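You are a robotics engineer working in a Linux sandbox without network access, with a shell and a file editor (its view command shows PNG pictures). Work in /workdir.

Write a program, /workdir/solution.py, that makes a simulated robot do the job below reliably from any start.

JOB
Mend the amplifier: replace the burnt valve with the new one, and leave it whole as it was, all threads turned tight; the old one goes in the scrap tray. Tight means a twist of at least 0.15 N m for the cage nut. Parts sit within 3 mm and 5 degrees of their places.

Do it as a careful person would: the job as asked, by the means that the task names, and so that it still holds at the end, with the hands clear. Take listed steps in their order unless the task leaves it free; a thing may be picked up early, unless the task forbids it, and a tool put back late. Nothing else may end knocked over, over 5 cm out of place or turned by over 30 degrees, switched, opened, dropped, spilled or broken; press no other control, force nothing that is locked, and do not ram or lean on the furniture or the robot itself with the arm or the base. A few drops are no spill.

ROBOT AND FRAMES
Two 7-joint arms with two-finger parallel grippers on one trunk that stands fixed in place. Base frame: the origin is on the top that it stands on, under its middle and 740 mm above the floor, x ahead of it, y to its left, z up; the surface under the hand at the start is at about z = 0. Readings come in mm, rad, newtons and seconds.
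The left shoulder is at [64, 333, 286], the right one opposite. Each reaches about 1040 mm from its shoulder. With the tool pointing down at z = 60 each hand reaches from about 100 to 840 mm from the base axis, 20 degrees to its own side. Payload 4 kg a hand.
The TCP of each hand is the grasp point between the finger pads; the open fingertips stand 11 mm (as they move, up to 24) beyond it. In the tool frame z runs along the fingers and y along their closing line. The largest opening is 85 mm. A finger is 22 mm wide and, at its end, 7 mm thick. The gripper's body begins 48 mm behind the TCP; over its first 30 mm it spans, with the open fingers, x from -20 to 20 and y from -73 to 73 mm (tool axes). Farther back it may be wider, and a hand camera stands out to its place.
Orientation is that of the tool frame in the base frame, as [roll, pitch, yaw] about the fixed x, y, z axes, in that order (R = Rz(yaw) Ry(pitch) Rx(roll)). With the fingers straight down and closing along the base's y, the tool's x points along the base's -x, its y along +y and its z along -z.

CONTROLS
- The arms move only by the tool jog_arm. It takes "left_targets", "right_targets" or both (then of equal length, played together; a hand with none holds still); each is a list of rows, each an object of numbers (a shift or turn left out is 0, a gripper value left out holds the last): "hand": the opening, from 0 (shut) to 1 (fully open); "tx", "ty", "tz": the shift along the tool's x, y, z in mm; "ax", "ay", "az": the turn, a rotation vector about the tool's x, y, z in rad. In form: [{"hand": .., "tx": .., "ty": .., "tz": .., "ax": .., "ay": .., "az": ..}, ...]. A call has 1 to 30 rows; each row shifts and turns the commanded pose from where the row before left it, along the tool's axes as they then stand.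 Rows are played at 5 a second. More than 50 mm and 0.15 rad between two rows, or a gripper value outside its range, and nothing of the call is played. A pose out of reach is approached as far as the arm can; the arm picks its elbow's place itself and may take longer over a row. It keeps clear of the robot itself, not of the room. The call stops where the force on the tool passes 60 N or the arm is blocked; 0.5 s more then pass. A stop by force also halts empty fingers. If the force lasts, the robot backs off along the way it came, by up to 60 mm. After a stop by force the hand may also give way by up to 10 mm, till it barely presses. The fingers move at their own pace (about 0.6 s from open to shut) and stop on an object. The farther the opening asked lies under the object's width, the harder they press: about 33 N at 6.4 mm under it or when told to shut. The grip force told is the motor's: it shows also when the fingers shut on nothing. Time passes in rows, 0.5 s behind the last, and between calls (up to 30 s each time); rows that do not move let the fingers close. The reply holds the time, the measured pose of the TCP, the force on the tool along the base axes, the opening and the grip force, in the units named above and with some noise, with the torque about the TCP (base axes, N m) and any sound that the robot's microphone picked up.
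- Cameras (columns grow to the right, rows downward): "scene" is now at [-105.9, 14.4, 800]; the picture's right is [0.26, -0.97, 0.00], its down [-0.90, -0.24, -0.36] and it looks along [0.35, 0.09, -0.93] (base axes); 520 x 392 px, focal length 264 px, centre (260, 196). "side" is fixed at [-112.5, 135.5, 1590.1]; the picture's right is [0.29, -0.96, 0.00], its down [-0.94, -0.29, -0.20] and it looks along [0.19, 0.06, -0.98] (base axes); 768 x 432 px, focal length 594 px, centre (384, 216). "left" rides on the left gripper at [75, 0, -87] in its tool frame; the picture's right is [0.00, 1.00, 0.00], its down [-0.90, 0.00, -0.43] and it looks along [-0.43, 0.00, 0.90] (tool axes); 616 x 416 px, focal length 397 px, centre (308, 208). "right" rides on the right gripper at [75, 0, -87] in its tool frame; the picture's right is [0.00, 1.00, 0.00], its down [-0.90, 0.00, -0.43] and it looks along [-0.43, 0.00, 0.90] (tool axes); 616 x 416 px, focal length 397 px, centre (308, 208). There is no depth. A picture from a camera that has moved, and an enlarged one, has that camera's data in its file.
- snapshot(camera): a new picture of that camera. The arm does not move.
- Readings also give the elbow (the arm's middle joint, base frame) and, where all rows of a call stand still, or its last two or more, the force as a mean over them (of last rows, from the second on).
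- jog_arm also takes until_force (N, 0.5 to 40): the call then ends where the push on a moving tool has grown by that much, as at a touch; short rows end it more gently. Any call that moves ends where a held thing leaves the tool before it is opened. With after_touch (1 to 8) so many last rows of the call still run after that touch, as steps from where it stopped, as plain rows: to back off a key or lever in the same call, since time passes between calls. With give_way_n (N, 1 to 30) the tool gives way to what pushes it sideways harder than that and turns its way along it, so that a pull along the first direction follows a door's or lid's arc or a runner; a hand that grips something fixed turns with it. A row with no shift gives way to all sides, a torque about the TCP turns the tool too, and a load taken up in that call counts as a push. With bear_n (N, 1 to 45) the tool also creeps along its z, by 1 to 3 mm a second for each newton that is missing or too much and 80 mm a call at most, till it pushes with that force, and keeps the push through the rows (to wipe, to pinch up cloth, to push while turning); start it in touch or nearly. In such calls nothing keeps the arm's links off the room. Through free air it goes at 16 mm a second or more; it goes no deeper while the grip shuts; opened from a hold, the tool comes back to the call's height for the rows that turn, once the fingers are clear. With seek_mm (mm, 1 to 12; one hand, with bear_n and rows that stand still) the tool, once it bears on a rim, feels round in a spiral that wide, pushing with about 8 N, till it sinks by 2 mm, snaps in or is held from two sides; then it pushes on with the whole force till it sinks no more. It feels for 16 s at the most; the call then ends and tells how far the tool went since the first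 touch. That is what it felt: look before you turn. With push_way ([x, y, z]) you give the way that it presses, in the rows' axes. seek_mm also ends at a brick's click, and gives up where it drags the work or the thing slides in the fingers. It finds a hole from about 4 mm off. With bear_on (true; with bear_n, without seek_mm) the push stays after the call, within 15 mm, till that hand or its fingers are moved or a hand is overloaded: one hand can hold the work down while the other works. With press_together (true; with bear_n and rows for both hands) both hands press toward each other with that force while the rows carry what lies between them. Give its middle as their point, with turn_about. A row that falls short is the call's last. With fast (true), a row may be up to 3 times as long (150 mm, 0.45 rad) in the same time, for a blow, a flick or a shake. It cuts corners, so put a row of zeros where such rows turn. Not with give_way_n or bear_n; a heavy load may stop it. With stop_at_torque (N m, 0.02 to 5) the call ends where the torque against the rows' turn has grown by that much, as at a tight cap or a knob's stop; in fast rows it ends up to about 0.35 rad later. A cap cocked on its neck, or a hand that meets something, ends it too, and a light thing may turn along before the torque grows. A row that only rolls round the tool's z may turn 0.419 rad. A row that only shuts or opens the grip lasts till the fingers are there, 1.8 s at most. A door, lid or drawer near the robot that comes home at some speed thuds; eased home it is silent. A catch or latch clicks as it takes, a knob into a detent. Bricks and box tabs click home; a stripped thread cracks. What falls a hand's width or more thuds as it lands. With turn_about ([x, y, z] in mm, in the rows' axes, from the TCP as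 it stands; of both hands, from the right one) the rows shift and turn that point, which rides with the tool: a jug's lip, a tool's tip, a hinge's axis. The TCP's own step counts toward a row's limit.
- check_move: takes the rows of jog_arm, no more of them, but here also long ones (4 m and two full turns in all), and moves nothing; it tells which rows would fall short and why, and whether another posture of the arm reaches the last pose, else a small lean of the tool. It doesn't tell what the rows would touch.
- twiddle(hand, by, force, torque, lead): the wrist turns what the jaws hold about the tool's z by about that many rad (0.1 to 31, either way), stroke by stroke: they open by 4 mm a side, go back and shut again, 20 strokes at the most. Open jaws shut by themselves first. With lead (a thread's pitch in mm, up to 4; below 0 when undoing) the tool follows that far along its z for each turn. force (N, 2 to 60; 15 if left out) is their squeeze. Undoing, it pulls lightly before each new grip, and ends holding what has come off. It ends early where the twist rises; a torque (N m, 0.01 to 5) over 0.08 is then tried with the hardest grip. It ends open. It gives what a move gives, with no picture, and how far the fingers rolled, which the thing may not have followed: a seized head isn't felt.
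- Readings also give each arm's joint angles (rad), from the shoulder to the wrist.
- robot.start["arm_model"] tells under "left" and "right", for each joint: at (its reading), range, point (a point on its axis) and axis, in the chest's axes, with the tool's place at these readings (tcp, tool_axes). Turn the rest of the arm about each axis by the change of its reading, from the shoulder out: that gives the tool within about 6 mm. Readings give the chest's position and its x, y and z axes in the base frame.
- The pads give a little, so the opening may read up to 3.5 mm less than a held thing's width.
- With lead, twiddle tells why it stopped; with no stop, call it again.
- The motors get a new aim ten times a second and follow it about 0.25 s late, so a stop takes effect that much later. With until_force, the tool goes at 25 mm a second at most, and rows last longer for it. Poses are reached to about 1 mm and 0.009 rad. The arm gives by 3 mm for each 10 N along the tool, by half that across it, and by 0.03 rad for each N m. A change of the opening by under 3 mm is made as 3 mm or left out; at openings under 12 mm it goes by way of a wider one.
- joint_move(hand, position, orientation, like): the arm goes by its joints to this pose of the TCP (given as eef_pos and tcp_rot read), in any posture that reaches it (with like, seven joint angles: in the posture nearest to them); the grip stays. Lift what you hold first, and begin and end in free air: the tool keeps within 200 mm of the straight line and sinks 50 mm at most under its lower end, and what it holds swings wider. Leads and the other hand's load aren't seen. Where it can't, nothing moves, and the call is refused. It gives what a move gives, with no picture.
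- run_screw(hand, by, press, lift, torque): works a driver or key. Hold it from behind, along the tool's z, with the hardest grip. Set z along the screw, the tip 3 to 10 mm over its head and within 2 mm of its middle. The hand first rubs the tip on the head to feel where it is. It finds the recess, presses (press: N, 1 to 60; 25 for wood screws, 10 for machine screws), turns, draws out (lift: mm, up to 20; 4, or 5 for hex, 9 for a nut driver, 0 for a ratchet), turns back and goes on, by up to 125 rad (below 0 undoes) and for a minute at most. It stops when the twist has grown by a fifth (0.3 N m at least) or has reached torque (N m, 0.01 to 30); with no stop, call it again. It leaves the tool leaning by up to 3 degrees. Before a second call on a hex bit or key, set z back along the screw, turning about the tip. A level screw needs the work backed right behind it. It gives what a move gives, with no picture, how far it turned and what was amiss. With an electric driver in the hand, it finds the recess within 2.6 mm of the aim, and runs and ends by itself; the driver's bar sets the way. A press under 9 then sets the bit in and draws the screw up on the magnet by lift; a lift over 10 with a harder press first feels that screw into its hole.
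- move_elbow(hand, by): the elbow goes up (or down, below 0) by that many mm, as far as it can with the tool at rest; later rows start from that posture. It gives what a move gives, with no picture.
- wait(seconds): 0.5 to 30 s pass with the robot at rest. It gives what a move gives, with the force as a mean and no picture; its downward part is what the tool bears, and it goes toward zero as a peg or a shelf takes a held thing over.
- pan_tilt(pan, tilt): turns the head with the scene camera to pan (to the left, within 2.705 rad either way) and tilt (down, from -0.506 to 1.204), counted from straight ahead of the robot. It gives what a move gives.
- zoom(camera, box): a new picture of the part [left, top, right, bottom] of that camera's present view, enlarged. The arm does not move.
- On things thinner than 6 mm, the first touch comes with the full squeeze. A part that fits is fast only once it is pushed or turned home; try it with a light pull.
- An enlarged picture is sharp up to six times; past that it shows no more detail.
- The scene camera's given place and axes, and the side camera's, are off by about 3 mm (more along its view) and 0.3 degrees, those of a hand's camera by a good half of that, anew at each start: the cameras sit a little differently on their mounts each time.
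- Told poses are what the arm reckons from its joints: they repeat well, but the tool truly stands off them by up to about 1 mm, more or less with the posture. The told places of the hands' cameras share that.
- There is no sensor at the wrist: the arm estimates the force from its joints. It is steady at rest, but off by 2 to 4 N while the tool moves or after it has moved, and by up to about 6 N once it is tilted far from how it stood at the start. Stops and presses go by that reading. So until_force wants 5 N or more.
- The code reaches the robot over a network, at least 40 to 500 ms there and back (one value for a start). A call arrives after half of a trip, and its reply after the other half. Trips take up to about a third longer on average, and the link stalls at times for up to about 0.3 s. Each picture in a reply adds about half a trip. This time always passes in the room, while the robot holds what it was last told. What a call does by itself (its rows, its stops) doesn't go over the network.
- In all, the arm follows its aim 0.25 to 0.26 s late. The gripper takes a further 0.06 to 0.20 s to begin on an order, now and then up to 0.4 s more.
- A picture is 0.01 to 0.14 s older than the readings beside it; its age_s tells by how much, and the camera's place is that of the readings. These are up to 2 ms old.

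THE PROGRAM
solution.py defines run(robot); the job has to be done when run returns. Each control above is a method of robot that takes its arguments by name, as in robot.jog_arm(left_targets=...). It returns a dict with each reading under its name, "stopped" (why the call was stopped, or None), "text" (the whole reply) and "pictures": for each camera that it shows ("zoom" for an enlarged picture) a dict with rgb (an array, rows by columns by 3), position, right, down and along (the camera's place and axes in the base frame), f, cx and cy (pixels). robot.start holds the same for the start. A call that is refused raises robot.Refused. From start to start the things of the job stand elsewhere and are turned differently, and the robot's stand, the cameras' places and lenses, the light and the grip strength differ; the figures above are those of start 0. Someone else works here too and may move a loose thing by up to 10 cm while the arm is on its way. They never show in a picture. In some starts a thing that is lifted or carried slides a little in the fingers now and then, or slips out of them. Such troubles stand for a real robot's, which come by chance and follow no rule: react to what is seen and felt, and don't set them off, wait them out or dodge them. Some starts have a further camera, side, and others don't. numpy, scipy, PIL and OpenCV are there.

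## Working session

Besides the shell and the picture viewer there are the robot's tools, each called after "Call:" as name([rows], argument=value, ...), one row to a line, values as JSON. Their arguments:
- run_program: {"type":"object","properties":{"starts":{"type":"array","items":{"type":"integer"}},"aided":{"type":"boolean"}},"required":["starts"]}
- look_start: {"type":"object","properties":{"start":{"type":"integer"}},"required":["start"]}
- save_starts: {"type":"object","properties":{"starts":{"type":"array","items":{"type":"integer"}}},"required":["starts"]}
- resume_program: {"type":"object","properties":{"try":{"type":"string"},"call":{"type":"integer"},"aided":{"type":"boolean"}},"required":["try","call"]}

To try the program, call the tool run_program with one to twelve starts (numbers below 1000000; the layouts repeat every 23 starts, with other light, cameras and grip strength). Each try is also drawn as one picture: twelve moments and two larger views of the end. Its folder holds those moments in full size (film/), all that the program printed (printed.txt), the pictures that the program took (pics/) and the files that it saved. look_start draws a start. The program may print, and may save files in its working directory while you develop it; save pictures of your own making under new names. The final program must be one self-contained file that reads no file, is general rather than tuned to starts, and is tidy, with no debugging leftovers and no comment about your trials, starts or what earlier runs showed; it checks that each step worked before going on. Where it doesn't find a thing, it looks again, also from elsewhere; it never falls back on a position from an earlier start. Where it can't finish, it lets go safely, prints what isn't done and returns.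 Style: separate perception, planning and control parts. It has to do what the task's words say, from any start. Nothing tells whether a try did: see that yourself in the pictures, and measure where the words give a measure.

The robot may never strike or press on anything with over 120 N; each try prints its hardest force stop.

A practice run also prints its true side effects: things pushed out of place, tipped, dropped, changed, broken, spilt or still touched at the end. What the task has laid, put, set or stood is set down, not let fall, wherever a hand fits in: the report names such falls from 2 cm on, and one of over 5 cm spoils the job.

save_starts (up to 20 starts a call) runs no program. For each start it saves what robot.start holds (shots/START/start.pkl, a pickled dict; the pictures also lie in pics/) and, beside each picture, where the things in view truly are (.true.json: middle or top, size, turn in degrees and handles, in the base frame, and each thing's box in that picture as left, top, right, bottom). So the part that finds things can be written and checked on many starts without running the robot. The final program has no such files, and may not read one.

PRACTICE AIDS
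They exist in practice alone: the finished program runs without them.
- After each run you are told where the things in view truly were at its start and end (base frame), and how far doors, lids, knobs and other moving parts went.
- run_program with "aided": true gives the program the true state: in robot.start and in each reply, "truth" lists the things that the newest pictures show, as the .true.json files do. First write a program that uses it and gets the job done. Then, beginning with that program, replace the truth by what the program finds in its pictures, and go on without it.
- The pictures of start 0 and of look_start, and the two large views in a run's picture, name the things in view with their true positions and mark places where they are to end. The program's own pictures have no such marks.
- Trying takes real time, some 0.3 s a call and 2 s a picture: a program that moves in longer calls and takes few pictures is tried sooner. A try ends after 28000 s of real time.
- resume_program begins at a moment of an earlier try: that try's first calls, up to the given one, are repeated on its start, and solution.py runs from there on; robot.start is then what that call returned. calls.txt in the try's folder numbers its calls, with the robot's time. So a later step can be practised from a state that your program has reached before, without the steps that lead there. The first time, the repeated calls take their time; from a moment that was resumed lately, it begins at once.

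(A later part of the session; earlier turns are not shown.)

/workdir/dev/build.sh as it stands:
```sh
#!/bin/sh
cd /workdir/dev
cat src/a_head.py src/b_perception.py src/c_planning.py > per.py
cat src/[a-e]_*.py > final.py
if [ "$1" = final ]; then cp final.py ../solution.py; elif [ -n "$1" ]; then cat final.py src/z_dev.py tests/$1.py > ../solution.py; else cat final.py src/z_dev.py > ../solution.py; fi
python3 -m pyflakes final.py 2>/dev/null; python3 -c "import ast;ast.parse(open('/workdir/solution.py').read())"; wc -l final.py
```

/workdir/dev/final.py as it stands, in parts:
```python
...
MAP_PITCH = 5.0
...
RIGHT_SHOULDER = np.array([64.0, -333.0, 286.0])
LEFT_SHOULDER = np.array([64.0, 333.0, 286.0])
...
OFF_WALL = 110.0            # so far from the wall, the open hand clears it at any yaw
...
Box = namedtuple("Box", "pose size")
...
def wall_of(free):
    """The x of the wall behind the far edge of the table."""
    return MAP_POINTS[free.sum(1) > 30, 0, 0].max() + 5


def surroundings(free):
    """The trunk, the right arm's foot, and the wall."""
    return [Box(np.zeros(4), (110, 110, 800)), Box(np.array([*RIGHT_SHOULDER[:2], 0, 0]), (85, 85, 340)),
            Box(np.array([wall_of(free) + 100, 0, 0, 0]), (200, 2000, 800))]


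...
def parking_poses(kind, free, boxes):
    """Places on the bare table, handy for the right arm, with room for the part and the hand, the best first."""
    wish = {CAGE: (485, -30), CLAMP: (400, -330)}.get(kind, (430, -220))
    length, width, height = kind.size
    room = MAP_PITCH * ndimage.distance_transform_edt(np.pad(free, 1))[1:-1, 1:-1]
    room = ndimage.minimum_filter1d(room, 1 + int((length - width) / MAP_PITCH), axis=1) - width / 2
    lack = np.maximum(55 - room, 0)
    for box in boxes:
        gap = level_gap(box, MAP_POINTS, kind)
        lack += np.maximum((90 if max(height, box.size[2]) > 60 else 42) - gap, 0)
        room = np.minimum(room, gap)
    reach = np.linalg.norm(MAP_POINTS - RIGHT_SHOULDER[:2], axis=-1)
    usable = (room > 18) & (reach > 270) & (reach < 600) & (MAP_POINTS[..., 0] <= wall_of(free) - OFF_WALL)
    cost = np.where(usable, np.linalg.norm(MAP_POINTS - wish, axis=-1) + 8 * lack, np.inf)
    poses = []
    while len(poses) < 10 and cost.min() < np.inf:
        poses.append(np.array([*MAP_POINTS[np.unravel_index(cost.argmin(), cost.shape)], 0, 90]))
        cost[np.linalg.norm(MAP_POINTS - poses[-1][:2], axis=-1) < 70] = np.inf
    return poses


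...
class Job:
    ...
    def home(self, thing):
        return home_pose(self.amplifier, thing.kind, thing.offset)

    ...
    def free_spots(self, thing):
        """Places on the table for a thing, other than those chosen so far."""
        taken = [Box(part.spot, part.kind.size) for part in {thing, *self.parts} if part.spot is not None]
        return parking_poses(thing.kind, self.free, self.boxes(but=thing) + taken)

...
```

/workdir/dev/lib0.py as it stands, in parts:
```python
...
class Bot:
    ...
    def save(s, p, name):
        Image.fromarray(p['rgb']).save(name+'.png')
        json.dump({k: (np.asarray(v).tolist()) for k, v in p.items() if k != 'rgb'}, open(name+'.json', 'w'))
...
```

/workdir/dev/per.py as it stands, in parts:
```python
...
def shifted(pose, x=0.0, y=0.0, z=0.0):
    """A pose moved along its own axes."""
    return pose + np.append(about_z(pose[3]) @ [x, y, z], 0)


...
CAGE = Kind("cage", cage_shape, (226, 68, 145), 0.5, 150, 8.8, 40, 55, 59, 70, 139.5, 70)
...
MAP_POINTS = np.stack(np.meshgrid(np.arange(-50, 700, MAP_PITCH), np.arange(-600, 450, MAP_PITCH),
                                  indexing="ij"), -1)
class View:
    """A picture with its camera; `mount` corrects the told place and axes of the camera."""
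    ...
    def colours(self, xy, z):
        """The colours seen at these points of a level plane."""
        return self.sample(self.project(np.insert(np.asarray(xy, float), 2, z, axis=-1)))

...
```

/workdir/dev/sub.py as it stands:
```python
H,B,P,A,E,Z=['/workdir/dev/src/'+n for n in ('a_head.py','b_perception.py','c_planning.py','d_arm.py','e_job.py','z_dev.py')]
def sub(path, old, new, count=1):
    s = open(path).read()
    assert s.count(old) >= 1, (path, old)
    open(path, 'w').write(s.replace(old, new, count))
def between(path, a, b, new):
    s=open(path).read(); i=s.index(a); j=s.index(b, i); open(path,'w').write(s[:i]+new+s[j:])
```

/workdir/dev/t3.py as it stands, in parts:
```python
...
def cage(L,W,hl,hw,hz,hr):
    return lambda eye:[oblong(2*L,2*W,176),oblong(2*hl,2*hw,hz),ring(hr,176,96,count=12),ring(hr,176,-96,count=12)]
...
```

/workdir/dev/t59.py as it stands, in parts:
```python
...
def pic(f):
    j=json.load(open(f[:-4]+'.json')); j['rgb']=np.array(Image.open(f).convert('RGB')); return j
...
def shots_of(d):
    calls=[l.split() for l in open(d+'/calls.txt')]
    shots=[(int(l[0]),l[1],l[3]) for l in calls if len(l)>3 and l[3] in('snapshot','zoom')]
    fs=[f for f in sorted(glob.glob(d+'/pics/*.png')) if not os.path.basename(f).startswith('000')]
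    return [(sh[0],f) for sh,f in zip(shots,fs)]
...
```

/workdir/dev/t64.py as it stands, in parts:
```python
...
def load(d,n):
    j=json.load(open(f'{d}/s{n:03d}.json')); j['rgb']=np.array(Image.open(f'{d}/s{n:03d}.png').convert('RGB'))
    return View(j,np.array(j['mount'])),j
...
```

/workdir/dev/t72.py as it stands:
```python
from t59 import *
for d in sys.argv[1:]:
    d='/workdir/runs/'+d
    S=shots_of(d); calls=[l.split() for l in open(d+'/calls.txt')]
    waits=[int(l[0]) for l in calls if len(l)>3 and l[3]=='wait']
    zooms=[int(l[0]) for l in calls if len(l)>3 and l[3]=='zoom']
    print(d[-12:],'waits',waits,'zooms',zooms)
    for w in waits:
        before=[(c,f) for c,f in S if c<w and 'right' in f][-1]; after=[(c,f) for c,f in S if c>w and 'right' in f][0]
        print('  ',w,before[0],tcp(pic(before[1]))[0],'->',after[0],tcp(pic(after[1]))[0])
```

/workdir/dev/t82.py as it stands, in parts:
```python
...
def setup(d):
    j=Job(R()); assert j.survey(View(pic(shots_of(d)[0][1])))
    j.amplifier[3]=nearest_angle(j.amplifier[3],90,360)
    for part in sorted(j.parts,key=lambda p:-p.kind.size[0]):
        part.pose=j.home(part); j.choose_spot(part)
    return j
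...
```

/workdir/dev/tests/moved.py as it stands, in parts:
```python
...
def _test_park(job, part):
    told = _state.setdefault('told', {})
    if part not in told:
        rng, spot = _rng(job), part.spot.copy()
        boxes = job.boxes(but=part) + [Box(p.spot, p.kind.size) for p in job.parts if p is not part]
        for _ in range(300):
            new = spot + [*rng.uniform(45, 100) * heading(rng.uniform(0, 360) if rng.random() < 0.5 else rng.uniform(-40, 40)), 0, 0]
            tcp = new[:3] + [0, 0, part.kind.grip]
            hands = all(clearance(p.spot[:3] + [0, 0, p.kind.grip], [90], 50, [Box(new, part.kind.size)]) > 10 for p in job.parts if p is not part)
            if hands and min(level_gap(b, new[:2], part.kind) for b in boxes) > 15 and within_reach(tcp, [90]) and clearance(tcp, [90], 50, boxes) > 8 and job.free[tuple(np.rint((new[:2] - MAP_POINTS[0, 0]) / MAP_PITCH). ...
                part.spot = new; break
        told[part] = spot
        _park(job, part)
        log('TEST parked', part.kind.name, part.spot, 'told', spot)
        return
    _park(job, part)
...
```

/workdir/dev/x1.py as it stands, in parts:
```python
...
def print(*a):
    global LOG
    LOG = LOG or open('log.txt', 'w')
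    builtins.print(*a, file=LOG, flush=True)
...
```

Call:
run_program(starts=[7,30,0,3,8,13,18,21], aided=true)

```text
start 7: the program ran to its end; ended at 788 s after 278 calls; force stops 0; side effects: amp cage is still touched; picture: runs/067_start7/film.png
truly, at the start (base frame, mm): amplifier chassis middle [181.0, 73.0, 94.0], turned -92.0 degrees; valve cage middle [138.0, 75.0, 128.0], turned -92.0 degrees; good valve middle [139.0, 103.0, 102.0], turned -92.0 degrees; new valve middle [208.0, -220.0, 55.0], turned 165.0 degrees; cage nut middle [141.0, 171.0, 184.0], turned -92.0 degrees; cage nut middle [135.0, -21.0, 184.0], turned -92.0 degrees; burnt valve middle [137.0, 47.0, 102.0], turned -92.0 degrees; scrap tray top [30.0, -180.0, 2.0], turned -93.0 degrees; amplifier leaflet middle [414.0, 362.0, 133.0], turned -93.0 degrees
truly, at the end (base frame, mm): amplifier chassis middle [181.0, 73.0, 94.0], turned -92.0 degrees; valve clamp middle [397.0, -408.0, 11.0], turned -90.0 degrees; valve cage middle [184.0, 293.0, 71.0], turned -146.0 degrees; good valve middle [139.0, 103.0, 102.0], turned -92.0 degrees; new valve middle [208.0, -220.0, 55.0], turned 165.0 degrees; clamp cap middle [313.0, -307.0, 9.0], turned -89.0 degrees; clamp cap middle [485.0, -381.0, 9.0], turned -90.0 degrees; cage nut middle [366.0, -121.0, 8.0], turned 127.0 degrees; cage nut middle [520.0, -272.0, 8.0], turned 20.0 degrees; burnt valve middle [29.0, -177.0, 19.0], turned -86.0 degrees; scrap tray top [30.0, -180.0, 2.0], turned -93.0 degrees; valve stand middle [200.0, -249.0, 11.0], turned -105.0 degrees; scrap tray middle [30.0, -180.0, 18.0], turned -93.0 degrees
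Stopped: the cage was not found. Not done: pick up what has fallen into the amplifier; plug in the new valve; put back a clamp; put back a clamp cap; put back a clamp cap; put back a cage; put back a cage nut; put back a cage nut.

start 30: the program ran to its end; ended at 386 s after 170 calls; force stops 0; side effects: amp cage is still touched; picture: runs/067_start30/film.png
truly, at the start (base frame, mm): amplifier chassis middle [181.0, 73.0, 94.0], turned -92.0 degrees; valve cage middle [138.0, 75.0, 128.0], turned -92.0 degrees; new valve middle [208.0, -220.0, 55.0], turned 165.0 degrees; cage nut middle [141.0, 170.0, 184.0], turned -92.0 degrees; cage nut middle [135.0, -21.0, 184.0], turned -92.0 degrees; scrap tray top [29.0, -180.0, 2.0], turned -93.0 degrees; amplifier leaflet middle [414.0, 362.0, 133.0], turned -93.0 degrees; valve stand middle [200.0, -249.0, 11.0], turned -105.0 degrees
truly, at the end (base frame, mm): amplifier chassis middle [181.0, 73.0, 94.0], turned -92.0 degrees; valve clamp middle [138.0, 75.0, 154.0], turned -92.0 degrees; valve cage middle [444.0, 49.0, 139.0], turned -85.0 degrees; good valve middle [139.0, 102.0, 102.0], turned -92.0 degrees; new valve middle [208.0, -220.0, 55.0], turned 165.0 degrees; clamp cap middle [140.0, 138.0, 155.0], turned -92.0 degrees; clamp cap middle [136.0, 11.0, 155.0], turned -92.0 degrees; cage nut middle [332.0, -343.0, 8.0], turned 127.0 degrees; cage nut middle [366.0, -177.0, 8.0], turned 17.0 degrees; burnt valve middle [137.0, 47.0, 102.0], turned -92.0 degrees; scrap tray top [29.0, -180.0, 2.0], turned -93.0 degrees; amplifier leaflet middle [464.0, 369.0, 133.0], turned -79.0 degrees; valve stand middle [200.0, -249.0, 11.0], turned -105.0 degrees
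Stopped: the cage could not be set down. Not done: take off a cage; take off a clamp cap; take off a clamp cap; take off a clamp; put the burnt valve in the scrap tray; pick up what has fallen into the amplifier; plug in the new valve; put back a clamp; put back a clamp cap; put back a clamp cap; put back a cage; put back a cage nut; put back a cage nut.
The hand could not be withdrawn: the cage could not be set down.

start 0: the program ran to its end; ended at 1405 s after 586 calls; force stops 0; side effects: none; picture: runs/067_start0/film.png
truly, at the start (base frame, mm): amplifier chassis middle [186.0, 109.0, 94.0], turned -88.0 degrees; valve cage middle [143.0, 107.0, 128.0], turned -88.0 degrees; new valve middle [175.0, -76.0, 55.0], turned -180.0 degrees; cage nut middle [139.0, 203.0, 184.0], turned -88.0 degrees; cage nut middle [146.0, 11.0, 184.0], turned -88.0 degrees; scrap tray top [30.0, -151.0, 2.0], turned -95.0 degrees
truly, at the end (base frame, mm): amplifier chassis middle [186.0, 109.0, 94.0], turned -88.0 degrees; valve cage middle [142.0, 107.0, 128.0], turned -88.0 degrees; new valve middle [144.0, 79.0, 102.0], turned -163.0 degrees; cage nut middle [139.0, 203.0, 184.0], turned 103.0 degrees; cage nut middle [146.0, 11.0, 184.0], turned 8.0 degrees; burnt valve middle [34.0, -148.0, 19.0], turned -111.0 degrees; scrap tray top [30.0, -151.0, 2.0], turned -95.0 degrees; valve stand middle [175.0, -106.0, 11.0], turned -90.0 degrees; amplifier leaflet middle [426.0, 497.0, 133.0], turned -105.0 degrees; scrap tray middle [30.0, -151.0, 18.0], turned -95.0 degrees
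The amplifier is mended.

start 3: the program ran to its end; ended at 1326 s after 572 calls; force stops 0; side effects: none; picture: runs/067_start3/film.png
truly, at the start (base frame, mm): amplifier chassis middle [219.0, 158.0, 94.0], turned -91.0 degrees; valve cage middle [176.0, 158.0, 128.0], turned -91.0 degrees; good valve middle [176.0, 186.0, 102.0], turned -91.0 degrees; new valve middle [317.0, -95.0, 55.0], turned -150.0 degrees; cage nut middle [177.0, 254.0, 184.0], turned -91.0 degrees; cage nut middle [174.0, 62.0, 184.0], turned -91.0 degrees; burnt valve middle [175.0, 130.0, 102.0], turned -91.0 degrees; scrap tray top [154.0, -98.0, 2.0], turned -108.0 degrees
truly, at the end (base frame, mm): amplifier chassis middle [219.0, 158.0, 94.0], turned -91.0 degrees; valve cage middle [176.0, 158.0, 127.0], turned -91.0 degrees; good valve middle [176.0, 186.0, 102.0], turned -91.0 degrees; new valve middle [175.0, 130.0, 102.0], turned -137.0 degrees; cage nut middle [177.0, 254.0, 183.0], turned 73.0 degrees; cage nut middle [174.0, 62.0, 183.0], turned -29.0 degrees; burnt valve middle [157.0, -90.0, 19.0], turned -118.0 degrees; scrap tray top [154.0, -98.0, 2.0], turned -108.0 degrees; valve stand middle [333.0, -121.0, 11.0], turned -60.0 degrees; scrap tray middle [154.0, -98.0, 18.0], turned -108.0 degrees
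The amplifier is mended.

start 8: the program ran to its end; ended at 1390 s after 695 calls; force stops 0; side effects: none; picture: runs/067_start8/film.png
truly, at the start (base frame, mm): amplifier chassis middle [182.0, 115.0, 94.0], turned -98.0 degrees; valve cage middle [139.0, 121.0, 128.0], turned -98.0 degrees; new valve middle [249.0, -175.0, 55.0], turned -175.0 degrees; cage nut middle [152.0, 217.0, 184.0], turned -98.0 degrees; cage nut middle [126.0, 26.0, 184.0], turned -98.0 degrees; scrap tray top [75.0, -175.0, 2.0], turned -98.0 degrees
truly, at the end (base frame, mm): amplifier chassis middle [182.0, 115.0, 94.0], turned -98.0 degrees; valve cage middle [139.0, 123.0, 127.0], turned -98.0 degrees; new valve middle [135.0, 94.0, 102.0], turned 177.0 degrees; cage nut middle [152.0, 216.0, 183.0], turned 64.0 degrees; cage nut middle [126.0, 26.0, 183.0], turned -44.0 degrees; burnt valve middle [77.0, -166.0, 19.0], turned -123.0 degrees; scrap tray top [75.0, -175.0, 2.0], turned -98.0 degrees; valve stand middle [251.0, -205.0, 11.0], turned -85.0 degrees; scrap tray middle [75.0, -175.0, 18.0], turned -98.0 degrees; amplifier leaflet middle [454.0, 482.0, 133.0], turned -84.0 degrees
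The amplifier is mended.

start 13: the program ran to its end; ended at 1239 s after 608 calls; force stops 0; side effects: none; picture: runs/067_start13/film.png
truly, at the start (base frame, mm): amplifier chassis middle [210.0, 88.0, 94.0], turned -94.0 degrees; valve cage middle [168.0, 91.0, 128.0], turned -94.0 degrees; new valve middle [212.0, -121.0, 55.0], turned -150.0 degrees; cage nut middle [174.0, 187.0, 184.0], turned -94.0 degrees; cage nut middle [161.0, -5.0, 184.0], turned -94.0 degrees; scrap tray top [57.0, -162.0, 2.0], turned -75.0 degrees; valve stand middle [227.0, -147.0, 11.0], turned -60.0 degrees
truly, at the end (base frame, mm): amplifier chassis middle [210.0, 88.0, 94.0], turned -94.0 degrees; valve cage middle [166.0, 92.0, 127.0], turned -94.0 degrees; new valve middle [166.0, 63.0, 102.0], turned -154.0 degrees; cage nut middle [174.0, 187.0, 183.0], turned 67.0 degrees; cage nut middle [161.0, -5.0, 183.0], turned -5.0 degrees; burnt valve middle [59.0, -160.0, 19.0], turned -116.0 degrees; scrap tray top [57.0, -162.0, 2.0], turned -75.0 degrees; valve stand middle [227.0, -147.0, 11.0], turned -60.0 degrees; scrap tray middle [57.0, -162.0, 18.0], turned -75.0 degrees
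The amplifier is mended.

start 18: the program ran to its end; ended at 1225 s after 580 calls; force stops 0; side effects: none; picture: runs/067_start18/film.png
truly, at the start (base frame, mm): amplifier chassis middle [195.0, 115.0, 94.0], turned -92.0 degrees; valve cage middle [152.0, 117.0, 128.0], turned -92.0 degrees; new valve middle [260.0, -88.0, 55.0], turned -164.0 degrees; cage nut middle [155.0, 213.0, 184.0], turned -92.0 degrees; cage nut middle [148.0, 21.0, 184.0], turned -92.0 degrees; scrap tray top [75.0, -159.0, 2.0], turned -78.0 degrees; amplifier leaflet middle [451.0, 576.0, 133.0], turned -91.0 degrees; valve stand middle [269.0, -117.0, 11.0], turned -74.0 degrees
truly, at the end (base frame, mm): amplifier chassis middle [195.0, 115.0, 94.0], turned -92.0 degrees; valve cage middle [151.0, 117.0, 128.0], turned -92.0 degrees; new valve middle [151.0, 89.0, 102.0], turned -166.0 degrees; cage nut middle [155.0, 213.0, 184.0], turned 73.0 degrees; cage nut middle [148.0, 21.0, 183.0], turned 2.0 degrees; burnt valve middle [79.0, -161.0, 19.0], turned -111.0 degrees; scrap tray top [75.0, -159.0, 2.0], turned -78.0 degrees; valve stand middle [269.0, -117.0, 11.0], turned -74.0 degrees; scrap tray middle [75.0, -159.0, 18.0], turned -78.0 degrees; amplifier leaflet middle [451.0, 576.0, 133.0], turned -91.0 degrees
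The amplifier is mended.

start 21: the program ran to its end; ended at 1310 s after 574 calls; force stops 0; side effects: none; picture: runs/067_start21/film.png
truly, at the start (base frame, mm): amplifier chassis middle [192.0, 120.0, 94.0], turned -73.0 degrees; valve cage middle [151.0, 107.0, 128.0], turned -73.0 degrees; new valve middle [179.0, -135.0, 55.0], turned -170.0 degrees; cage nut middle [123.0, 198.0, 184.0], turned -73.0 degrees; cage nut middle [180.0, 15.0, 184.0], turned -73.0 degrees; scrap tray top [61.0, -152.0, 2.0], turned -91.0 degrees; valve stand middle [184.0, -165.0, 11.0], turned -80.0 degrees
truly, at the end (base frame, mm): amplifier chassis middle [192.0, 120.0, 94.0], turned -73.0 degrees; valve cage middle [151.0, 106.0, 128.0], turned -72.0 degrees; new valve middle [160.0, 80.0, 102.0], turned -152.0 degrees; cage nut middle [123.0, 198.0, 184.0], turned 96.0 degrees; cage nut middle [180.0, 15.0, 183.0], turned 20.0 degrees; burnt valve middle [61.0, -143.0, 19.0], turned -47.0 degrees; scrap tray top [61.0, -152.0, 2.0], turned -91.0 degrees; valve stand middle [184.0, -165.0, 11.0], turned -80.0 degrees; scrap tray middle [61.0, -152.0, 18.0], turned -91.0 degrees; amplifier leaflet middle [452.0, 480.0, 133.0], turned -94.0 degrees
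The amplifier is mended.
```

```bash
cd /workdir; for s in 7 30; do echo "== $s"; grep -n "TEST\|RAISE\|CALL note_drop\|left the tool\|heard" runs/067_start$s/log.txt | cut -c1-210 | head -24; done; for s in 0 3 8 13 18 21; do echo "== $s"; grep "TEST tilted\|RAISE" runs/067_start$s/log.txt | cut -c1-130; done
```

```text
== 7
106:TEST parked cage nut [ 520.4 -274.5    0.    90. ] told [ 470. -245.    0.   90.]
163:TEST parked cage nut [ 363.5 -122.7    0.    90. ] told [ 360. -205.    0.   90.]
200:  #130 [414.9] jog_arm 27 p=[  6.6 196.2 302.9] F=[-2.7 -2.1 -1.2] Mz=0.16 w=0.0 g=27.6 q=[ 1.3  0.6 -0.7  1.1  0.4  1.5 -0.4] stopped in row 23 (right hand): the held thing left the tool; the commanded pos
202:RAISE set_down Dropped 
203:CALL note_drop (<cage [138.   74.9  55.   87.9] lean=0>)
239:RAISE reach_for Unreachable the cage lies where the hand cannot get at it
240:RAISE pick_up Unreachable the cage lies where the hand cannot get at it
241:RAISE park Unreachable the cage lies where the hand cannot get at it
258:  #157 [481.6] jog_arm 3 p=[135.9  10.8 178.3] F=[ 1.7 -2.6  0. ] Mz=0.05 w=16.0 g=35.2 q=[ 0.8  0.4 -0.7  2.   0.3  0.9 -0.1]  ['heard: pop']
274:TEST parked clamp cap [ 483.8 -380.5    0.    90. ] told [ 470. -310.    0.   90.]
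299:  #184 [535.7] jog_arm 3 p=[141.1 139.2 180.6] F=[ 1.7 -3.7  2.4] Mz=-0.03 w=16.5 g=34.6 q=[ 0.9  0.6 -0.7  1.6  0.4  1.1 -0.6]  ['heard: pop']
314:TEST parked clamp cap [ 316.8 -312.2    0.    90. ] told [ 330. -265.    0.   90.]
348:TEST parked clamp [ 397.3 -407.6    0.    90. ] told [ 400. -330.    0.   90.]
372:  #230 [640.3] jog_arm 3 p=[137.3  47.2 140.2] F=[-1.4 -4.2  2. ] Mz=-0.01 w=28.8 g=34.5 q=[ 0.8  0.6 -0.9  1.9  0.5  0.9 -0.4]  ['heard: pop']
459:RAISE find Lost the cage was not found
460:RAISE pick_up Lost the cage was not found
461:RAISE park Lost the cage was not found
462:RAISE take_off Lost the cage was not found
463:RAISE gather Lost the cage was not found
== 30
103:TEST parked cage nut [ 367.3 -178.7    0.    90. ] told [ 335. -220.    0.   90.]
162:TEST parked cage nut [ 330.3 -343.3    0.    90. ] told [ 330. -285.    0.   90.]
234:RAISE set_down Unfinished the cage could not be set down
235:RAISE park Unfinished the cage could not be set down
236:RAISE take_off Unfinished the cage could not be set down
289:RAISE set_down Unfinished the cage could not be set down
290:RAISE withdraw Unfinished the cage could not be set down
== 0
TEST tilted clamp (Grasp[ 90.  -15.    6.8  28.   49.8 -15.    0.    5.5])
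TEST tilted cage (Grasp[  0.  -15.   70.   85.   23.5 -15.    0.   -3.2])
== 3
TEST tilted clamp (Grasp[179.7 -15.   24.   34.   76.5 -15.    0.   -3.2])
TEST tilted cage (Grasp[ 89.9 -15.    8.8  40.  111.  -15.    0.    5.5])
== 8
TEST tilted clamp (Grasp[179.9  -0.1  24.   34.   54.9   0.    0.    3.3])
TEST tilted cage (Grasp[ 90.1 -15.    8.8  40.   53.1 -15.    0.    5.5])
== 13
TEST tilted clamp (Grasp[ 89.6 -15.    6.8  28.   49.7 -15.    0.    5.5])
TEST tilted cage (Grasp[ 89.5 -15.    8.8  40.   96.4 -15.    0.    5.5])
== 18
TEST tilted clamp (Grasp[ 89.8 -15.    6.8  28.   31.1 -15.    0.    5.5])
TEST tilted cage (Grasp[ 90.  -15.    8.8  40.   14.3 -15.    0.    5.5])
== 21
TEST tilted clamp (Grasp[179.9  15.   24.   34.  123.   15.    0.   -3.2])
TEST tilted cage (Grasp[179.9 -15.   70.   85.   78.6 -15.    0.   -3.2])
```

View /workdir/runs/067_start7/film.png

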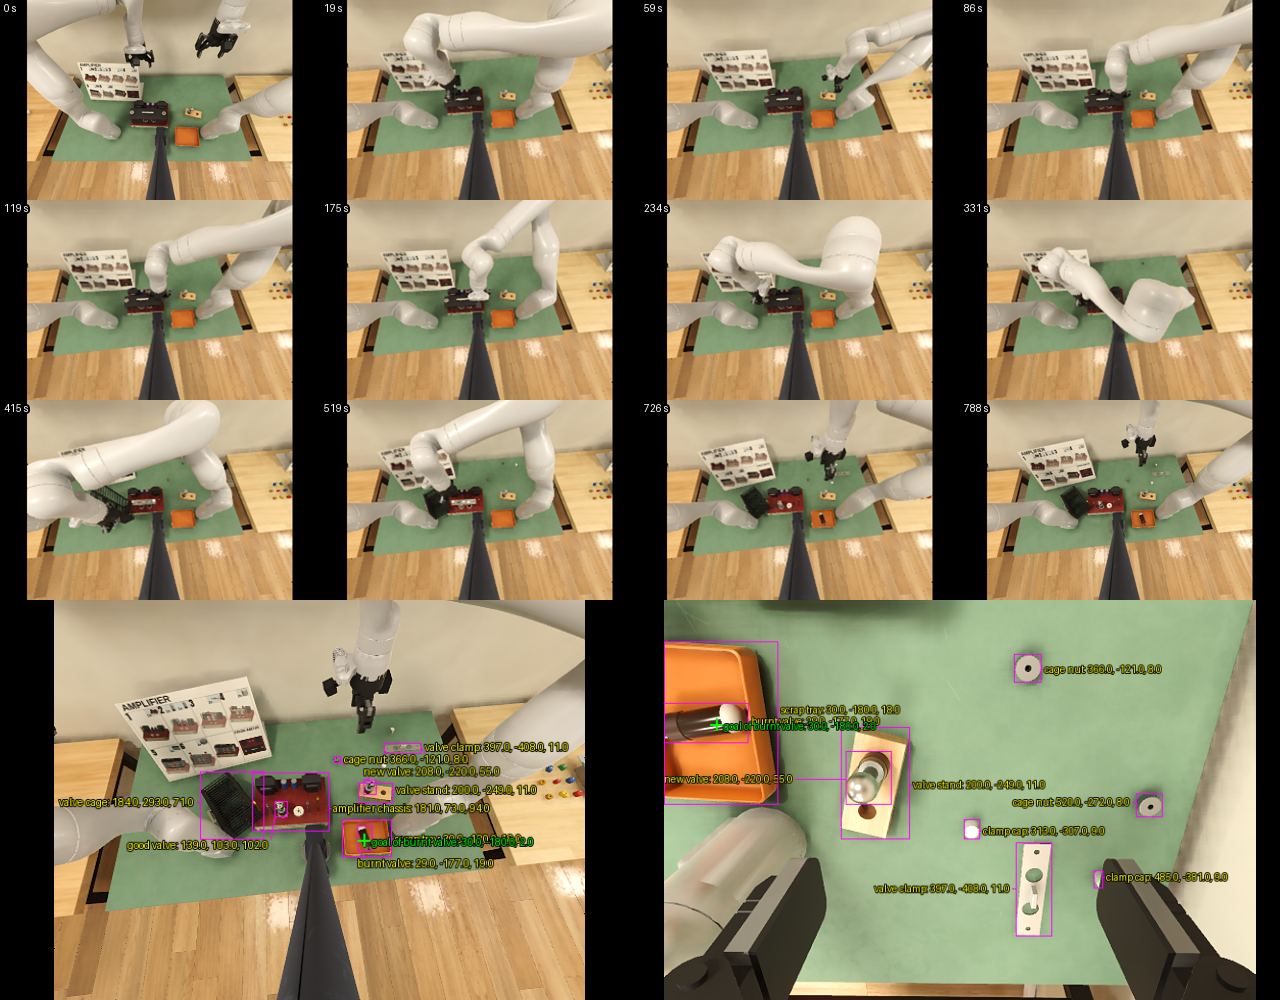

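```bash
cd /workdir; sed -n '180,203p' runs/067_start7/log.txt | cut -c1-200 | sed 's/ q=\[[^]]*\]//'; echo; sed -n '180,236p' runs/067_start30/log.txt | grep -v "^FIT\|snapshot" | cut -c1-190 | sed 's/ q=\[[^]]*\]//'
```

```text
RET take_hold True held=[138.   74.9  55.   87.9] lever=[ 0.4  0.3 10. ]
  #119 [389.5] jog_arm 3 p=[137.8  74.4 206.5] F=[-0.8 -2.  -2.8] Mz=0.11 w=8.8 g=34.5  
  #120 [391.2] jog_arm 3 p=[137.6  74.4 208.5] F=[-1.1 -2.4 -2.4] Mz=0.05 w=8.8 g=35.6  
  #121 [392.8] jog_arm 3 p=[137.5  74.2 211.4] F=[-1.9 -2.2 -3.1] Mz=0.08 w=8.8 g=35.0  
  #122 [394.5] jog_arm 3 p=[137.3  74.4 215.2] F=[ 0.  -4.3 -2.7] Mz=-0.03 w=8.8 g=34.9  
  #123 [396.5] jog_arm 5 p=[137.4  74.2 240. ] F=[-0.1 -2.  -2. ] Mz=0.02 w=8.8 g=34.5  
RET pull_out  held=[137.7  74.6  90.5  87.9] lever=[ 0.4  0.3 10. ]
CALL set_down (<cage [138.   74.9  55.   87.9] lean=0>)
  #124 [401.7] jog_arm 21 p=[488.3  60.2 180.4] F=[-5.9 -3.4  1.9] Mz=0.63 w=14.5 g=34.7  
  #125 snapshot {'camera': 'right'} pic 17
FIT locate_height pic17 cage_shape (12, 4) d=[ 0.3  0.   3.1 -0. ] -> [488.9  60.6  34.   90.9] s=0.22 truth-fit=[-37.9  13.4 -27. ] tilt 37
HELD cage d=[ 0.3  0.   3.1 -0. ] -> [488.9  60.6  34.   90.9] s=0.22 truth-fit=[-37.9  13.4 -27. ] tilt 37
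  #126 [404.6] jog_arm 30['until_force'] p=[489.7  60.3 175.9] F=[-4.  -2.6 -0.2] Mz=0.42 w=14.0 g=34.9 stopped in row 5 (right hand): the force on the tool chan
  #127 [406.2] jog_arm 30['until_force'] p=[489.   59.9 176.1] F=[-5.  -2.6  1.7] Mz=0.52 w=14.0 g=35.0 stopped in row 3 (right hand): the force on the tool chan
  #128 snapshot {'camera': 'right'} pic 18
FIT locate_height pic18 cage_shape (12, 4) d=[0.2 0.  2.5 0. ] -> [489.5  60.3  29.1  91.1] s=0.20 truth-fit=[-38.5  16.7 -29.1] tilt 39
HELD cage d=[0.2 0.  2.5 0. ] -> [489.5  60.3  29.1  91.1] s=0.20 truth-fit=[-38.5  16.7 -29.1] tilt 39
  #129 [409.1] jog_arm 5 p=[489.8  60.1 206.1] F=[-2.1 -2.9 -2.8] Mz=0.04 w=13.5 g=34.7  
CALL choose_spot (<cage [138.   74.9  55.   87.9] lean=0>)
RET choose_spot  held=[490.1  60.5  56.6  89.7] lever=[ 0.4  0.3 10. ]
  #130 [414.9] jog_arm 27 p=[  6.6 196.2 302.9] F=[-2.7 -2.1 -1.2] Mz=0.16 w=0.0 g=27.6 stopped in row 23 (right hand): the held thing left the tool; the command
  #131 [416.6] wait 0['seconds'] p=[  8.7 196.1 303.5] F=[-1.1 -2.1  0.7] Mz=0.06 w=0.0 g=27.8  
RAISE set_down Dropped 
CALL note_drop (<cage [138.   74.9  55.   87.9] lean=0>)

  #119 [319.9] jog_arm 3 p=[138.   73.6 208.4] F=[-0.3  0.8 -3.3] Mz=-0.13 w=8.9 g=42.9  
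  #120 [321.1] jog_arm 3 p=[138.2  73.8 212. ] F=[ 0.   1.1 -4. ] Mz=-0.04 w=8.9 g=42.6  
  #121 [322.3] jog_arm 3 p=[138.   73.5 214.7] F=[-0.3  1.4 -3.3] Mz=-0.06 w=8.9 g=42.8  
  #122 [323.9] jog_arm 5 p=[138.   73.5 240. ] F=[ 0.2  0.3 -3.8] Mz=-0.08 w=8.9 g=42.7  
RET pull_out  held=[137.9  73.2  90.4  87.9] lever=[-0.3 -0.1 10.1]
CALL set_down (<cage [138.3  73.8  55.   87.9] lean=0>)
  #123 [328.7] jog_arm 21 p=[436.1  38.3 179.8] F=[-3.7 -0.5  0.7] Mz=0.6 w=11.6 g=42.8  
HELD cage d=[ 0.7 -0.  -5.1  0.1] -> [436.7  38.1  25.1  90.9] s=0.33 truth-fit=[-17.7  12.9 -18.1] tilt 18
  #125 [330.8] jog_arm 30['until_force'] p=[436.5  39.1 174.1] F=[-2.4  0.8 -0.2] Mz=0.47 w=11.6 g=43.6 stopped in row 5 (right hand): the force on the
  #126 [332.0] jog_arm 30['until_force'] p=[435.4  38.7 173.9] F=[-4.3 -0.3  0.7] Mz=0.54 w=11.6 g=43.1 stopped in row 3 (right hand): the force on the
HELD cage d=[ 0.7 -0.   3.9  0. ] -> [435.9  38.5  28.2  91.3] s=0.33 truth-fit=[-17.9  14.5 -28.2] tilt 19
  #128 [334.0] jog_arm 5 p=[436.2  38.4 202.4] F=[-2.8  0.1 -2.6] Mz=0.23 w=10.5 g=42.6  
CALL choose_spot (<cage [138.3  73.8  55.   87.9] lean=0>)
RET choose_spot  held=[436.   38.2  52.8  90.9] lever=[-0.3 -0.1 10.1]
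  #129 [336.5] jog_arm 8 p=[349.4  25.6 179.8] F=[-0.4 -0.2 -4. ] Mz=0.06 w=8.9 g=42.4  
HELD cage d=[ 0.4 -0.   4.2 -0. ] -> [349.8  25.3  34.4  90.1] s=0.40 truth-fit=[ -0.8  19.7 -30.4] tilt 17
  #131 [338.3] jog_arm 30['until_force'] p=[349.9  26.1 175.3] F=[-0.4  0.4 -1. ] Mz=0.02 w=8.9 g=42.6 stopped in row 4 (right hand): the force on the 
  #132 [339.6] jog_arm 30['until_force'] p=[349.1  25.8 174.4] F=[ 0.5  0.4 -3.5] Mz=0.01 w=8.9 g=42.3 stopped in row 3 (right hand): the force on the 
HELD cage d=[-0.1 -0.   1.7  0. ] -> [349.4  25.5  30.7  90.1] s=0.45 truth-fit=[ -0.4  18.5 -30.7] tilt 16
  #134 [341.6] jog_arm 5 p=[350.2  25.4 204.7] F=[ 0.3  0.6 -4.8] Mz=-0.07 w=8.9 g=43.2  
CALL choose_spot (<cage [138.3  73.8  55.   87.9] lean=0>)
RET choose_spot  held=[350.5  25.1  61.   90.1] lever=[-0.3  0.3  4.2]
  #135 [344.1] jog_arm 8 p=[454.3  12.5 181.3] F=[-4.3  0.8  9.3] Mz=0.5 w=11.9 g=42.5  
HELD cage d=[ 0.3 -0.  -3.1 -0. ] -> [454.9  12.3  34.5  91.1] s=0.26 truth-fit=[-19.9  19.7 -34.5] tilt 24
  #137 [345.8] jog_arm 30['until_force'] p=[454.7  13.7 180.5] F=[-3.3 -1.4 -0.1] Mz=0.29 w=11.6 g=42.8 stopped in row 3 (right hand): the force on the
  #138 [347.0] jog_arm 30['until_force'] p=[454.8  14.1 180.2] F=[-3.6 -1.1 -1.6] Mz=0.32 w=11.6 g=42.4 stopped in row 3 (right hand): the force on the
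HELD cage d=[ 0.6 -0.  -9.3  0.1] -> [455.6  13.9  27.2  92.7] s=0.28 truth-fit=[-20.6  19.1 -27.2] tilt 23
  #140 [349.0] jog_arm 5 p=[454.1  13.3 209.6] F=[-3.9 -1.5 -1.9] Mz=0.36 w=10.5 g=42.9  
CALL choose_spot (<cage [138.3  73.8  55.   87.9] lean=0>)
RET choose_spot  held=[454.3  13.1  65.9  92.3] lever=[-0.3  0.3  4.2]
  #141 [351.6] jog_arm 8 p=[364.2  29.7 179.6] F=[-1.4  2.5  7.4] Mz=0.05 w=8.9 g=42.6  
HELD cage d=[ -0.4   0.  -11.8  -0. ] -> [364.1  29.5  24.1  91.5] s=0.29 truth-fit=[ -1.1  24.5 -24.1] tilt 21
  #143 [353.3] jog_arm 30['until_force'] p=[363.8  31.9 178.6] F=[ 0.3  0.3 -4.3] Mz=0.02 w=8.9 g=42.5 stopped in row 4 (right hand): the force on the 
  #144 [354.5] jog_arm 30['until_force'] p=[363.6  31.5 177.3] F=[-0.3  1.  -2.9] Mz=0.1 w=8.9 g=42.3 stopped in row 3 (right hand): the force on the t
HELD cage d=[ 0.3 -0.  -4.3 -0. ] -> [364.1  31.3  29.3  91.4] s=0.36 truth-fit=[ -1.1  22.7 -29.3] tilt 19
  #146 [356.5] jog_arm 5 p=[363.7  31.  207.5] F=[-0.9  0.2 -4.5] Mz=-0.09 w=8.9 g=42.2  
CALL choose_spot (<cage [138.3  73.8  55.   87.9] lean=0>)
RET choose_spot  held=[364.   30.8  63.8  91.5] lever=[-0.3  0.3  4.2]
RAISE set_down Unfinished the cage could not be set down
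RAISE park Unfinished the cage could not be set down
RAISE take_off Unfinished the cage could not be set down
```

```bash
cd /workdir/dev; python3 t72.py 052_start237 061_start260 062_start260 2>/dev/null | cut -c1-150; python3 - <<'EOF'
import json,glob
for s in (7,0):
    for f in glob.glob(f'/workdir/shots/{s}/pics/*.true.json'):
        T=json.load(open(f)); T=T if isinstance(T,list) else T.get('things',T)
        L=[t for t in T if 'leaflet' in t['name']]
        if L: print(s,L[0]); break
EOF
cat > t83.py <<'EOF'
from t82 import *
import cv2
from PIL import Image
d=glob.glob('/workdir/runs/066_start283')[0]
j=setup(d); v=View(pic(shots_of(d)[0][1]))
im=np.uint8(np.clip(v.colours(MAP_POINTS,0),0,255))[::-1,::-1]
im=cv2.resize(im,None,fx=5,fy=5,interpolation=cv2.INTER_LINEAR)
def px(p): return (int((445-p[1])+2),int(695-p[0]+2))
def rect(pose,size,c):
    P=np.array([px(shifted(pose,a*size[0]/2,b*size[1]/2)) for a,b in ((1,1),(1,-1),(-1,-1),(-1,1))]); cv2.polylines(im,[P],True,c,1)
for k in np.linspace(0,1,6): rect(j.home(j.cage)*(1-k)+k*j.cage.spot,CAGE.size,(255,0,255))
for s in j.free_spots(j.cage)[:4]: rect(s,CAGE.size,(255,255,0)); print(s)
Image.fromarray(im).save('map7.png')
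EOF
python3 t83.py
```

```text
7 {'name': 'amplifier leaflet', 'centre': [414.0, 362.0, 133.0], 'size': [420.0, 193.0, 265.0], 'yaw': -93.0, 'tilt': 0, 'foot_top_z': [0.0, 265.0], 'box': [14, 183, 307, 411]}
[365.   0.   0.  90.]
[ 330. -450.    0.   90.]
[ 470. -460.    0.   90.]
[365. -70.   0.  90.]
```

View /workdir/dev/map7.png

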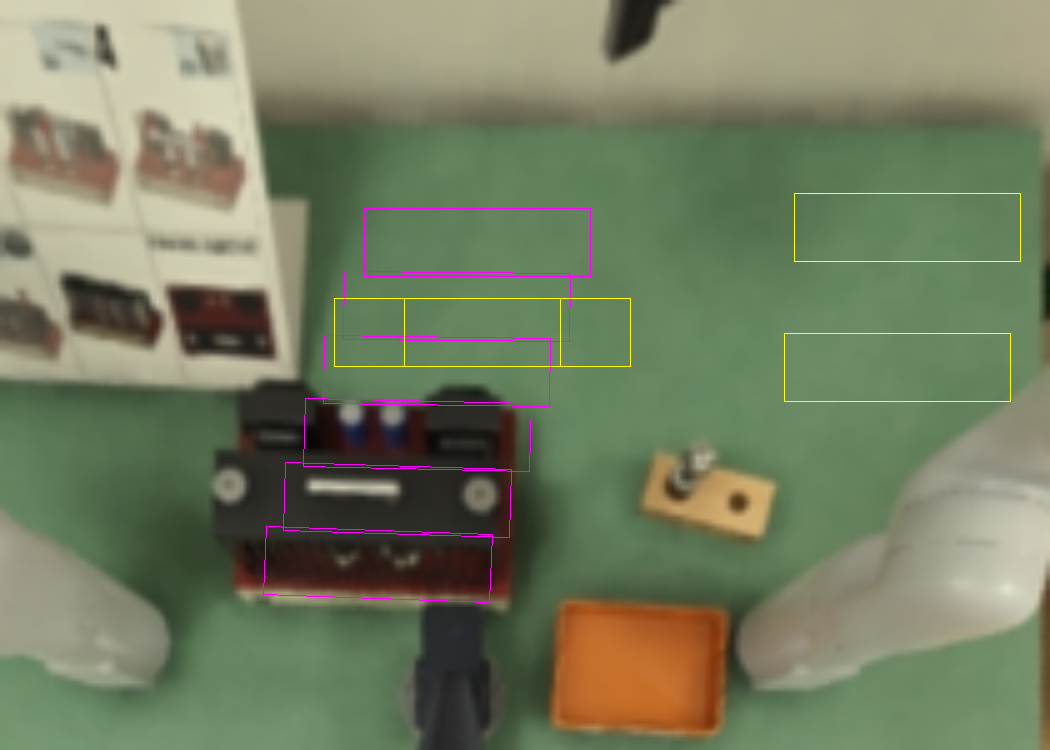

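```bash
cd /workdir/dev; python3 t72.py $(cd ../runs; ls -d 0*_start237 0*_start260) 2>/dev/null | cut -c1-130; python3 - <<'EOF'
from sub import *
sub(P,'''    """The trunk, the right arm's foot, and the wall."""
    return [Box(np.zeros(4), (110, 110, 800)), Box(np.array([*RIGHT_SHOULDER[:2], 0, 0]), (85, 85, 340)),
            Box(np.array([wall_of(free) + 100, 0, 0, 0]), (200, 2000, 800))]
''','''    """The trunk, the feet of the arms, and the wall."""
    feet = [Box(np.array([*shoulder[:2], 0, 0]), (85, 85, 340)) for shoulder in (RIGHT_SHOULDER, LEFT_SHOULDER)]
    return [Box(np.zeros(4), (110, 110, 800)), *feet, Box(np.array([wall_of(free) + 100, 0, 0, 0]), (200, 2000, 800))]
''')
sub(P,'''    usable = (room > 18) & (reach > 270) & (reach < 600) & (MAP_POINTS[..., 0] <= wall_of(free) - OFF_WALL)
''','''    ahead = MAP_POINTS[..., 0]
    usable = (room > 18) & (reach > 270) & (reach < 600) & (ahead > 150) & (ahead <= wall_of(free) - OFF_WALL)
''')
sub('tests/moved.py','''job.free[tuple(np.rint((new[:2] - MAP_POINTS[0, 0]) / MAP_PITCH).astype(int))]''','''all(job.free[tuple(np.rint((new[:2] + [0, k * (part.kind.size[0] / 2 + 30)] - MAP_POINTS[0, 0]) / MAP_PITCH).astype(int))] for k in (-1, 0, 1))''')
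EOF
./build.sh moved; awk 'length>120' final.py
```

```text
056_start237 waits [127] zooms []
   127 114 [139.9  75.8 246.7] -> 130 [464.8  -5.7 291.7]
057_start237 waits [127] zooms []
   127 114 [465.3 -29.3 151.1] -> 130 [138.5  75.4 351.3]
062_start260 waits [63, 135, 516] zooms [79, 151, 152]
   63 28 [136.6 -22.2 244.2] -> 69 [ 469.6 -244.9  118.8]
   135 99 [143.  169.6 243.7] -> 141 [ 299.7 -127.6  118.7]
   516 513 [ 470.7 -245.9   28.8] -> 519 [213.3 -74.7 158.9]
1906 final.py
```

Call:
run_program(starts=[7,30,53,76], aided=true)

```text
start 7: the program ran to its end; ended at 534 s after 182 calls; force stops 0; side effects: none; picture: runs/068_start7/film.png
truly, at the start (base frame, mm): amplifier chassis middle [181.0, 73.0, 94.0], turned -92.0 degrees; valve cage middle [138.0, 75.0, 128.0], turned -92.0 degrees; good valve middle [139.0, 103.0, 102.0], turned -92.0 degrees; new valve middle [208.0, -220.0, 55.0], turned 165.0 degrees; cage nut middle [141.0, 171.0, 184.0], turned -92.0 degrees; cage nut middle [135.0, -21.0, 184.0], turned -92.0 degrees; burnt valve middle [137.0, 47.0, 102.0], turned -92.0 degrees; scrap tray top [30.0, -180.0, 2.0], turned -93.0 degrees; amplifier leaflet middle [414.0, 362.0, 133.0], turned -93.0 degrees
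truly, at the end (base frame, mm): amplifier chassis middle [181.0, 73.0, 94.0], turned -92.0 degrees; valve clamp middle [138.0, 75.0, 154.0], turned -92.0 degrees; valve cage middle [329.0, -424.0, 73.0], turned -90.0 degrees; good valve middle [139.0, 103.0, 102.0], turned -92.0 degrees; new valve middle [208.0, -220.0, 55.0], turned 165.0 degrees; clamp cap middle [140.0, 139.0, 155.0], turned -92.0 degrees; clamp cap middle [136.0, 11.0, 155.0], turned -92.0 degrees; cage nut middle [364.0, -124.0, 8.0], turned 128.0 degrees; cage nut middle [522.0, -272.0, 8.0], turned -17.0 degrees; burnt valve middle [137.0, 47.0, 102.0], turned -92.0 degrees; scrap tray top [30.0, -180.0, 2.0], turned -93.0 degrees; valve stand middle [200.0, -249.0, 11.0], turned -105.0 degrees; scrap tray middle [30.0, -180.0, 18.0], turned -93.0 degrees
Stopped: the cage could not be set down. Not done: take off a cage; take off a clamp cap; take off a clamp cap; take off a clamp; put the burnt valve in the scrap tray; pick up what has fallen into the amplifier; plug in the new valve; put back a clamp; put back a clamp cap; put back a clamp cap; put back a cage; put back a cage nut; put back a cage nut.

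start 30: the program ran to its end; ended at 1180 s after 560 calls; force stops 0; side effects: none; picture: runs/068_start30/film.png
truly, at the start (base frame, mm): amplifier chassis middle [181.0, 73.0, 94.0], turned -92.0 degrees; valve cage middle [138.0, 75.0, 128.0], turned -92.0 degrees; new valve middle [208.0, -220.0, 55.0], turned 165.0 degrees; cage nut middle [141.0, 170.0, 184.0], turned -92.0 degrees; cage nut middle [135.0, -21.0, 184.0], turned -92.0 degrees; scrap tray top [29.0, -180.0, 2.0], turned -93.0 degrees; amplifier leaflet middle [414.0, 362.0, 133.0], turned -93.0 degrees; valve stand middle [200.0, -249.0, 11.0], turned -105.0 degrees
truly, at the end (base frame, mm): amplifier chassis middle [181.0, 73.0, 94.0], turned -92.0 degrees; valve cage middle [137.0, 74.0, 128.0], turned -92.0 degrees; new valve middle [137.0, 47.0, 102.0], turned 138.0 degrees; cage nut middle [141.0, 170.0, 184.0], turned 96.0 degrees; cage nut middle [135.0, -21.0, 183.0], turned 4.0 degrees; burnt valve middle [30.0, -180.0, 19.0], turned -84.0 degrees; scrap tray top [29.0, -180.0, 2.0], turned -93.0 degrees; valve stand middle [200.0, -249.0, 11.0], turned -105.0 degrees; scrap tray middle [29.0, -180.0, 18.0], turned -93.0 degrees; amplifier leaflet middle [414.0, 362.0, 133.0], turned -93.0 degrees
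The amplifier is mended.

start 53: the program ran to its end; ended at 1274 s after 562 calls; force stops 0; side effects: none; picture: runs/068_start53/film.png
truly, at the start (base frame, mm): amplifier chassis middle [181.0, 73.0, 94.0], turned -92.0 degrees; valve cage middle [138.0, 75.0, 128.0], turned -92.0 degrees; good valve middle [139.0, 103.0, 102.0], turned -92.0 degrees; new valve middle [208.0, -220.0, 55.0], turned 165.0 degrees; cage nut middle [141.0, 170.0, 184.0], turned -92.0 degrees; cage nut middle [135.0, -21.0, 184.0], turned -92.0 degrees; burnt valve middle [137.0, 47.0, 102.0], turned -92.0 degrees; scrap tray top [29.0, -180.0, 2.0], turned -93.0 degrees; valve stand middle [200.0, -249.0, 11.0], turned -105.0 degrees; amplifier leaflet middle [414.0, 362.0, 133.0], turned -93.0 degrees
truly, at the end (base frame, mm): amplifier chassis middle [181.0, 73.0, 94.0], turned -92.0 degrees; valve cage middle [138.0, 74.0, 128.0], turned -92.0 degrees; good valve middle [139.0, 102.0, 102.0], turned -92.0 degrees; new valve middle [137.0, 46.0, 102.0], turned 143.0 degrees; cage nut middle [142.0, 170.0, 184.0], turned 98.0 degrees; cage nut middle [135.0, -21.0, 183.0], turned 1.0 degrees; burnt valve middle [30.0, -178.0, 19.0], turned -85.0 degrees; scrap tray top [29.0, -180.0, 2.0], turned -93.0 degrees; valve stand middle [200.0, -249.0, 11.0], turned -105.0 degrees; scrap tray middle [29.0, -180.0, 18.0], turned -93.0 degrees; amplifier leaflet middle [414.0, 362.0, 133.0], turned -93.0 degrees
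The amplifier is mended.

start 76: the program ran to its end; ended at 1307 s after 597 calls; force stops 0; side effects: none; picture: runs/068_start76/film.png
truly, at the start (base frame, mm): amplifier chassis middle [181.0, 73.0, 94.0], turned -92.0 degrees; valve cage middle [138.0, 75.0, 128.0], turned -92.0 degrees; good valve middle [139.0, 103.0, 102.0], turned -92.0 degrees; new valve middle [208.0, -220.0, 55.0], turned 165.0 degrees; cage nut middle [141.0, 171.0, 184.0], turned -92.0 degrees; cage nut middle [135.0, -21.0, 184.0], turned -92.0 degrees; burnt valve middle [137.0, 47.0, 102.0], turned -92.0 degrees; scrap tray top [30.0, -180.0, 2.0], turned -93.0 degrees; amplifier leaflet middle [414.0, 362.0, 133.0], turned -93.0 degrees
truly, at the end (base frame, mm): amplifier chassis middle [181.0, 73.0, 94.0], turned -92.0 degrees; valve cage middle [137.0, 74.0, 127.0], turned -92.0 degrees; good valve middle [139.0, 103.0, 102.0], turned -92.0 degrees; new valve middle [137.0, 47.0, 102.0], turned 128.0 degrees; cage nut middle [141.0, 171.0, 183.0], turned 90.0 degrees; cage nut middle [135.0, -21.0, 183.0], turned 2.0 degrees; burnt valve middle [31.0, -181.0, 19.0], turned -84.0 degrees; scrap tray top [30.0, -180.0, 2.0], turned -93.0 degrees; valve stand middle [200.0, -249.0, 11.0], turned -105.0 degrees; scrap tray middle [30.0, -180.0, 18.0], turned -93.0 degrees; amplifier leaflet middle [414.0, 362.0, 133.0], turned -93.0 degrees
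The amplifier is mended.
```

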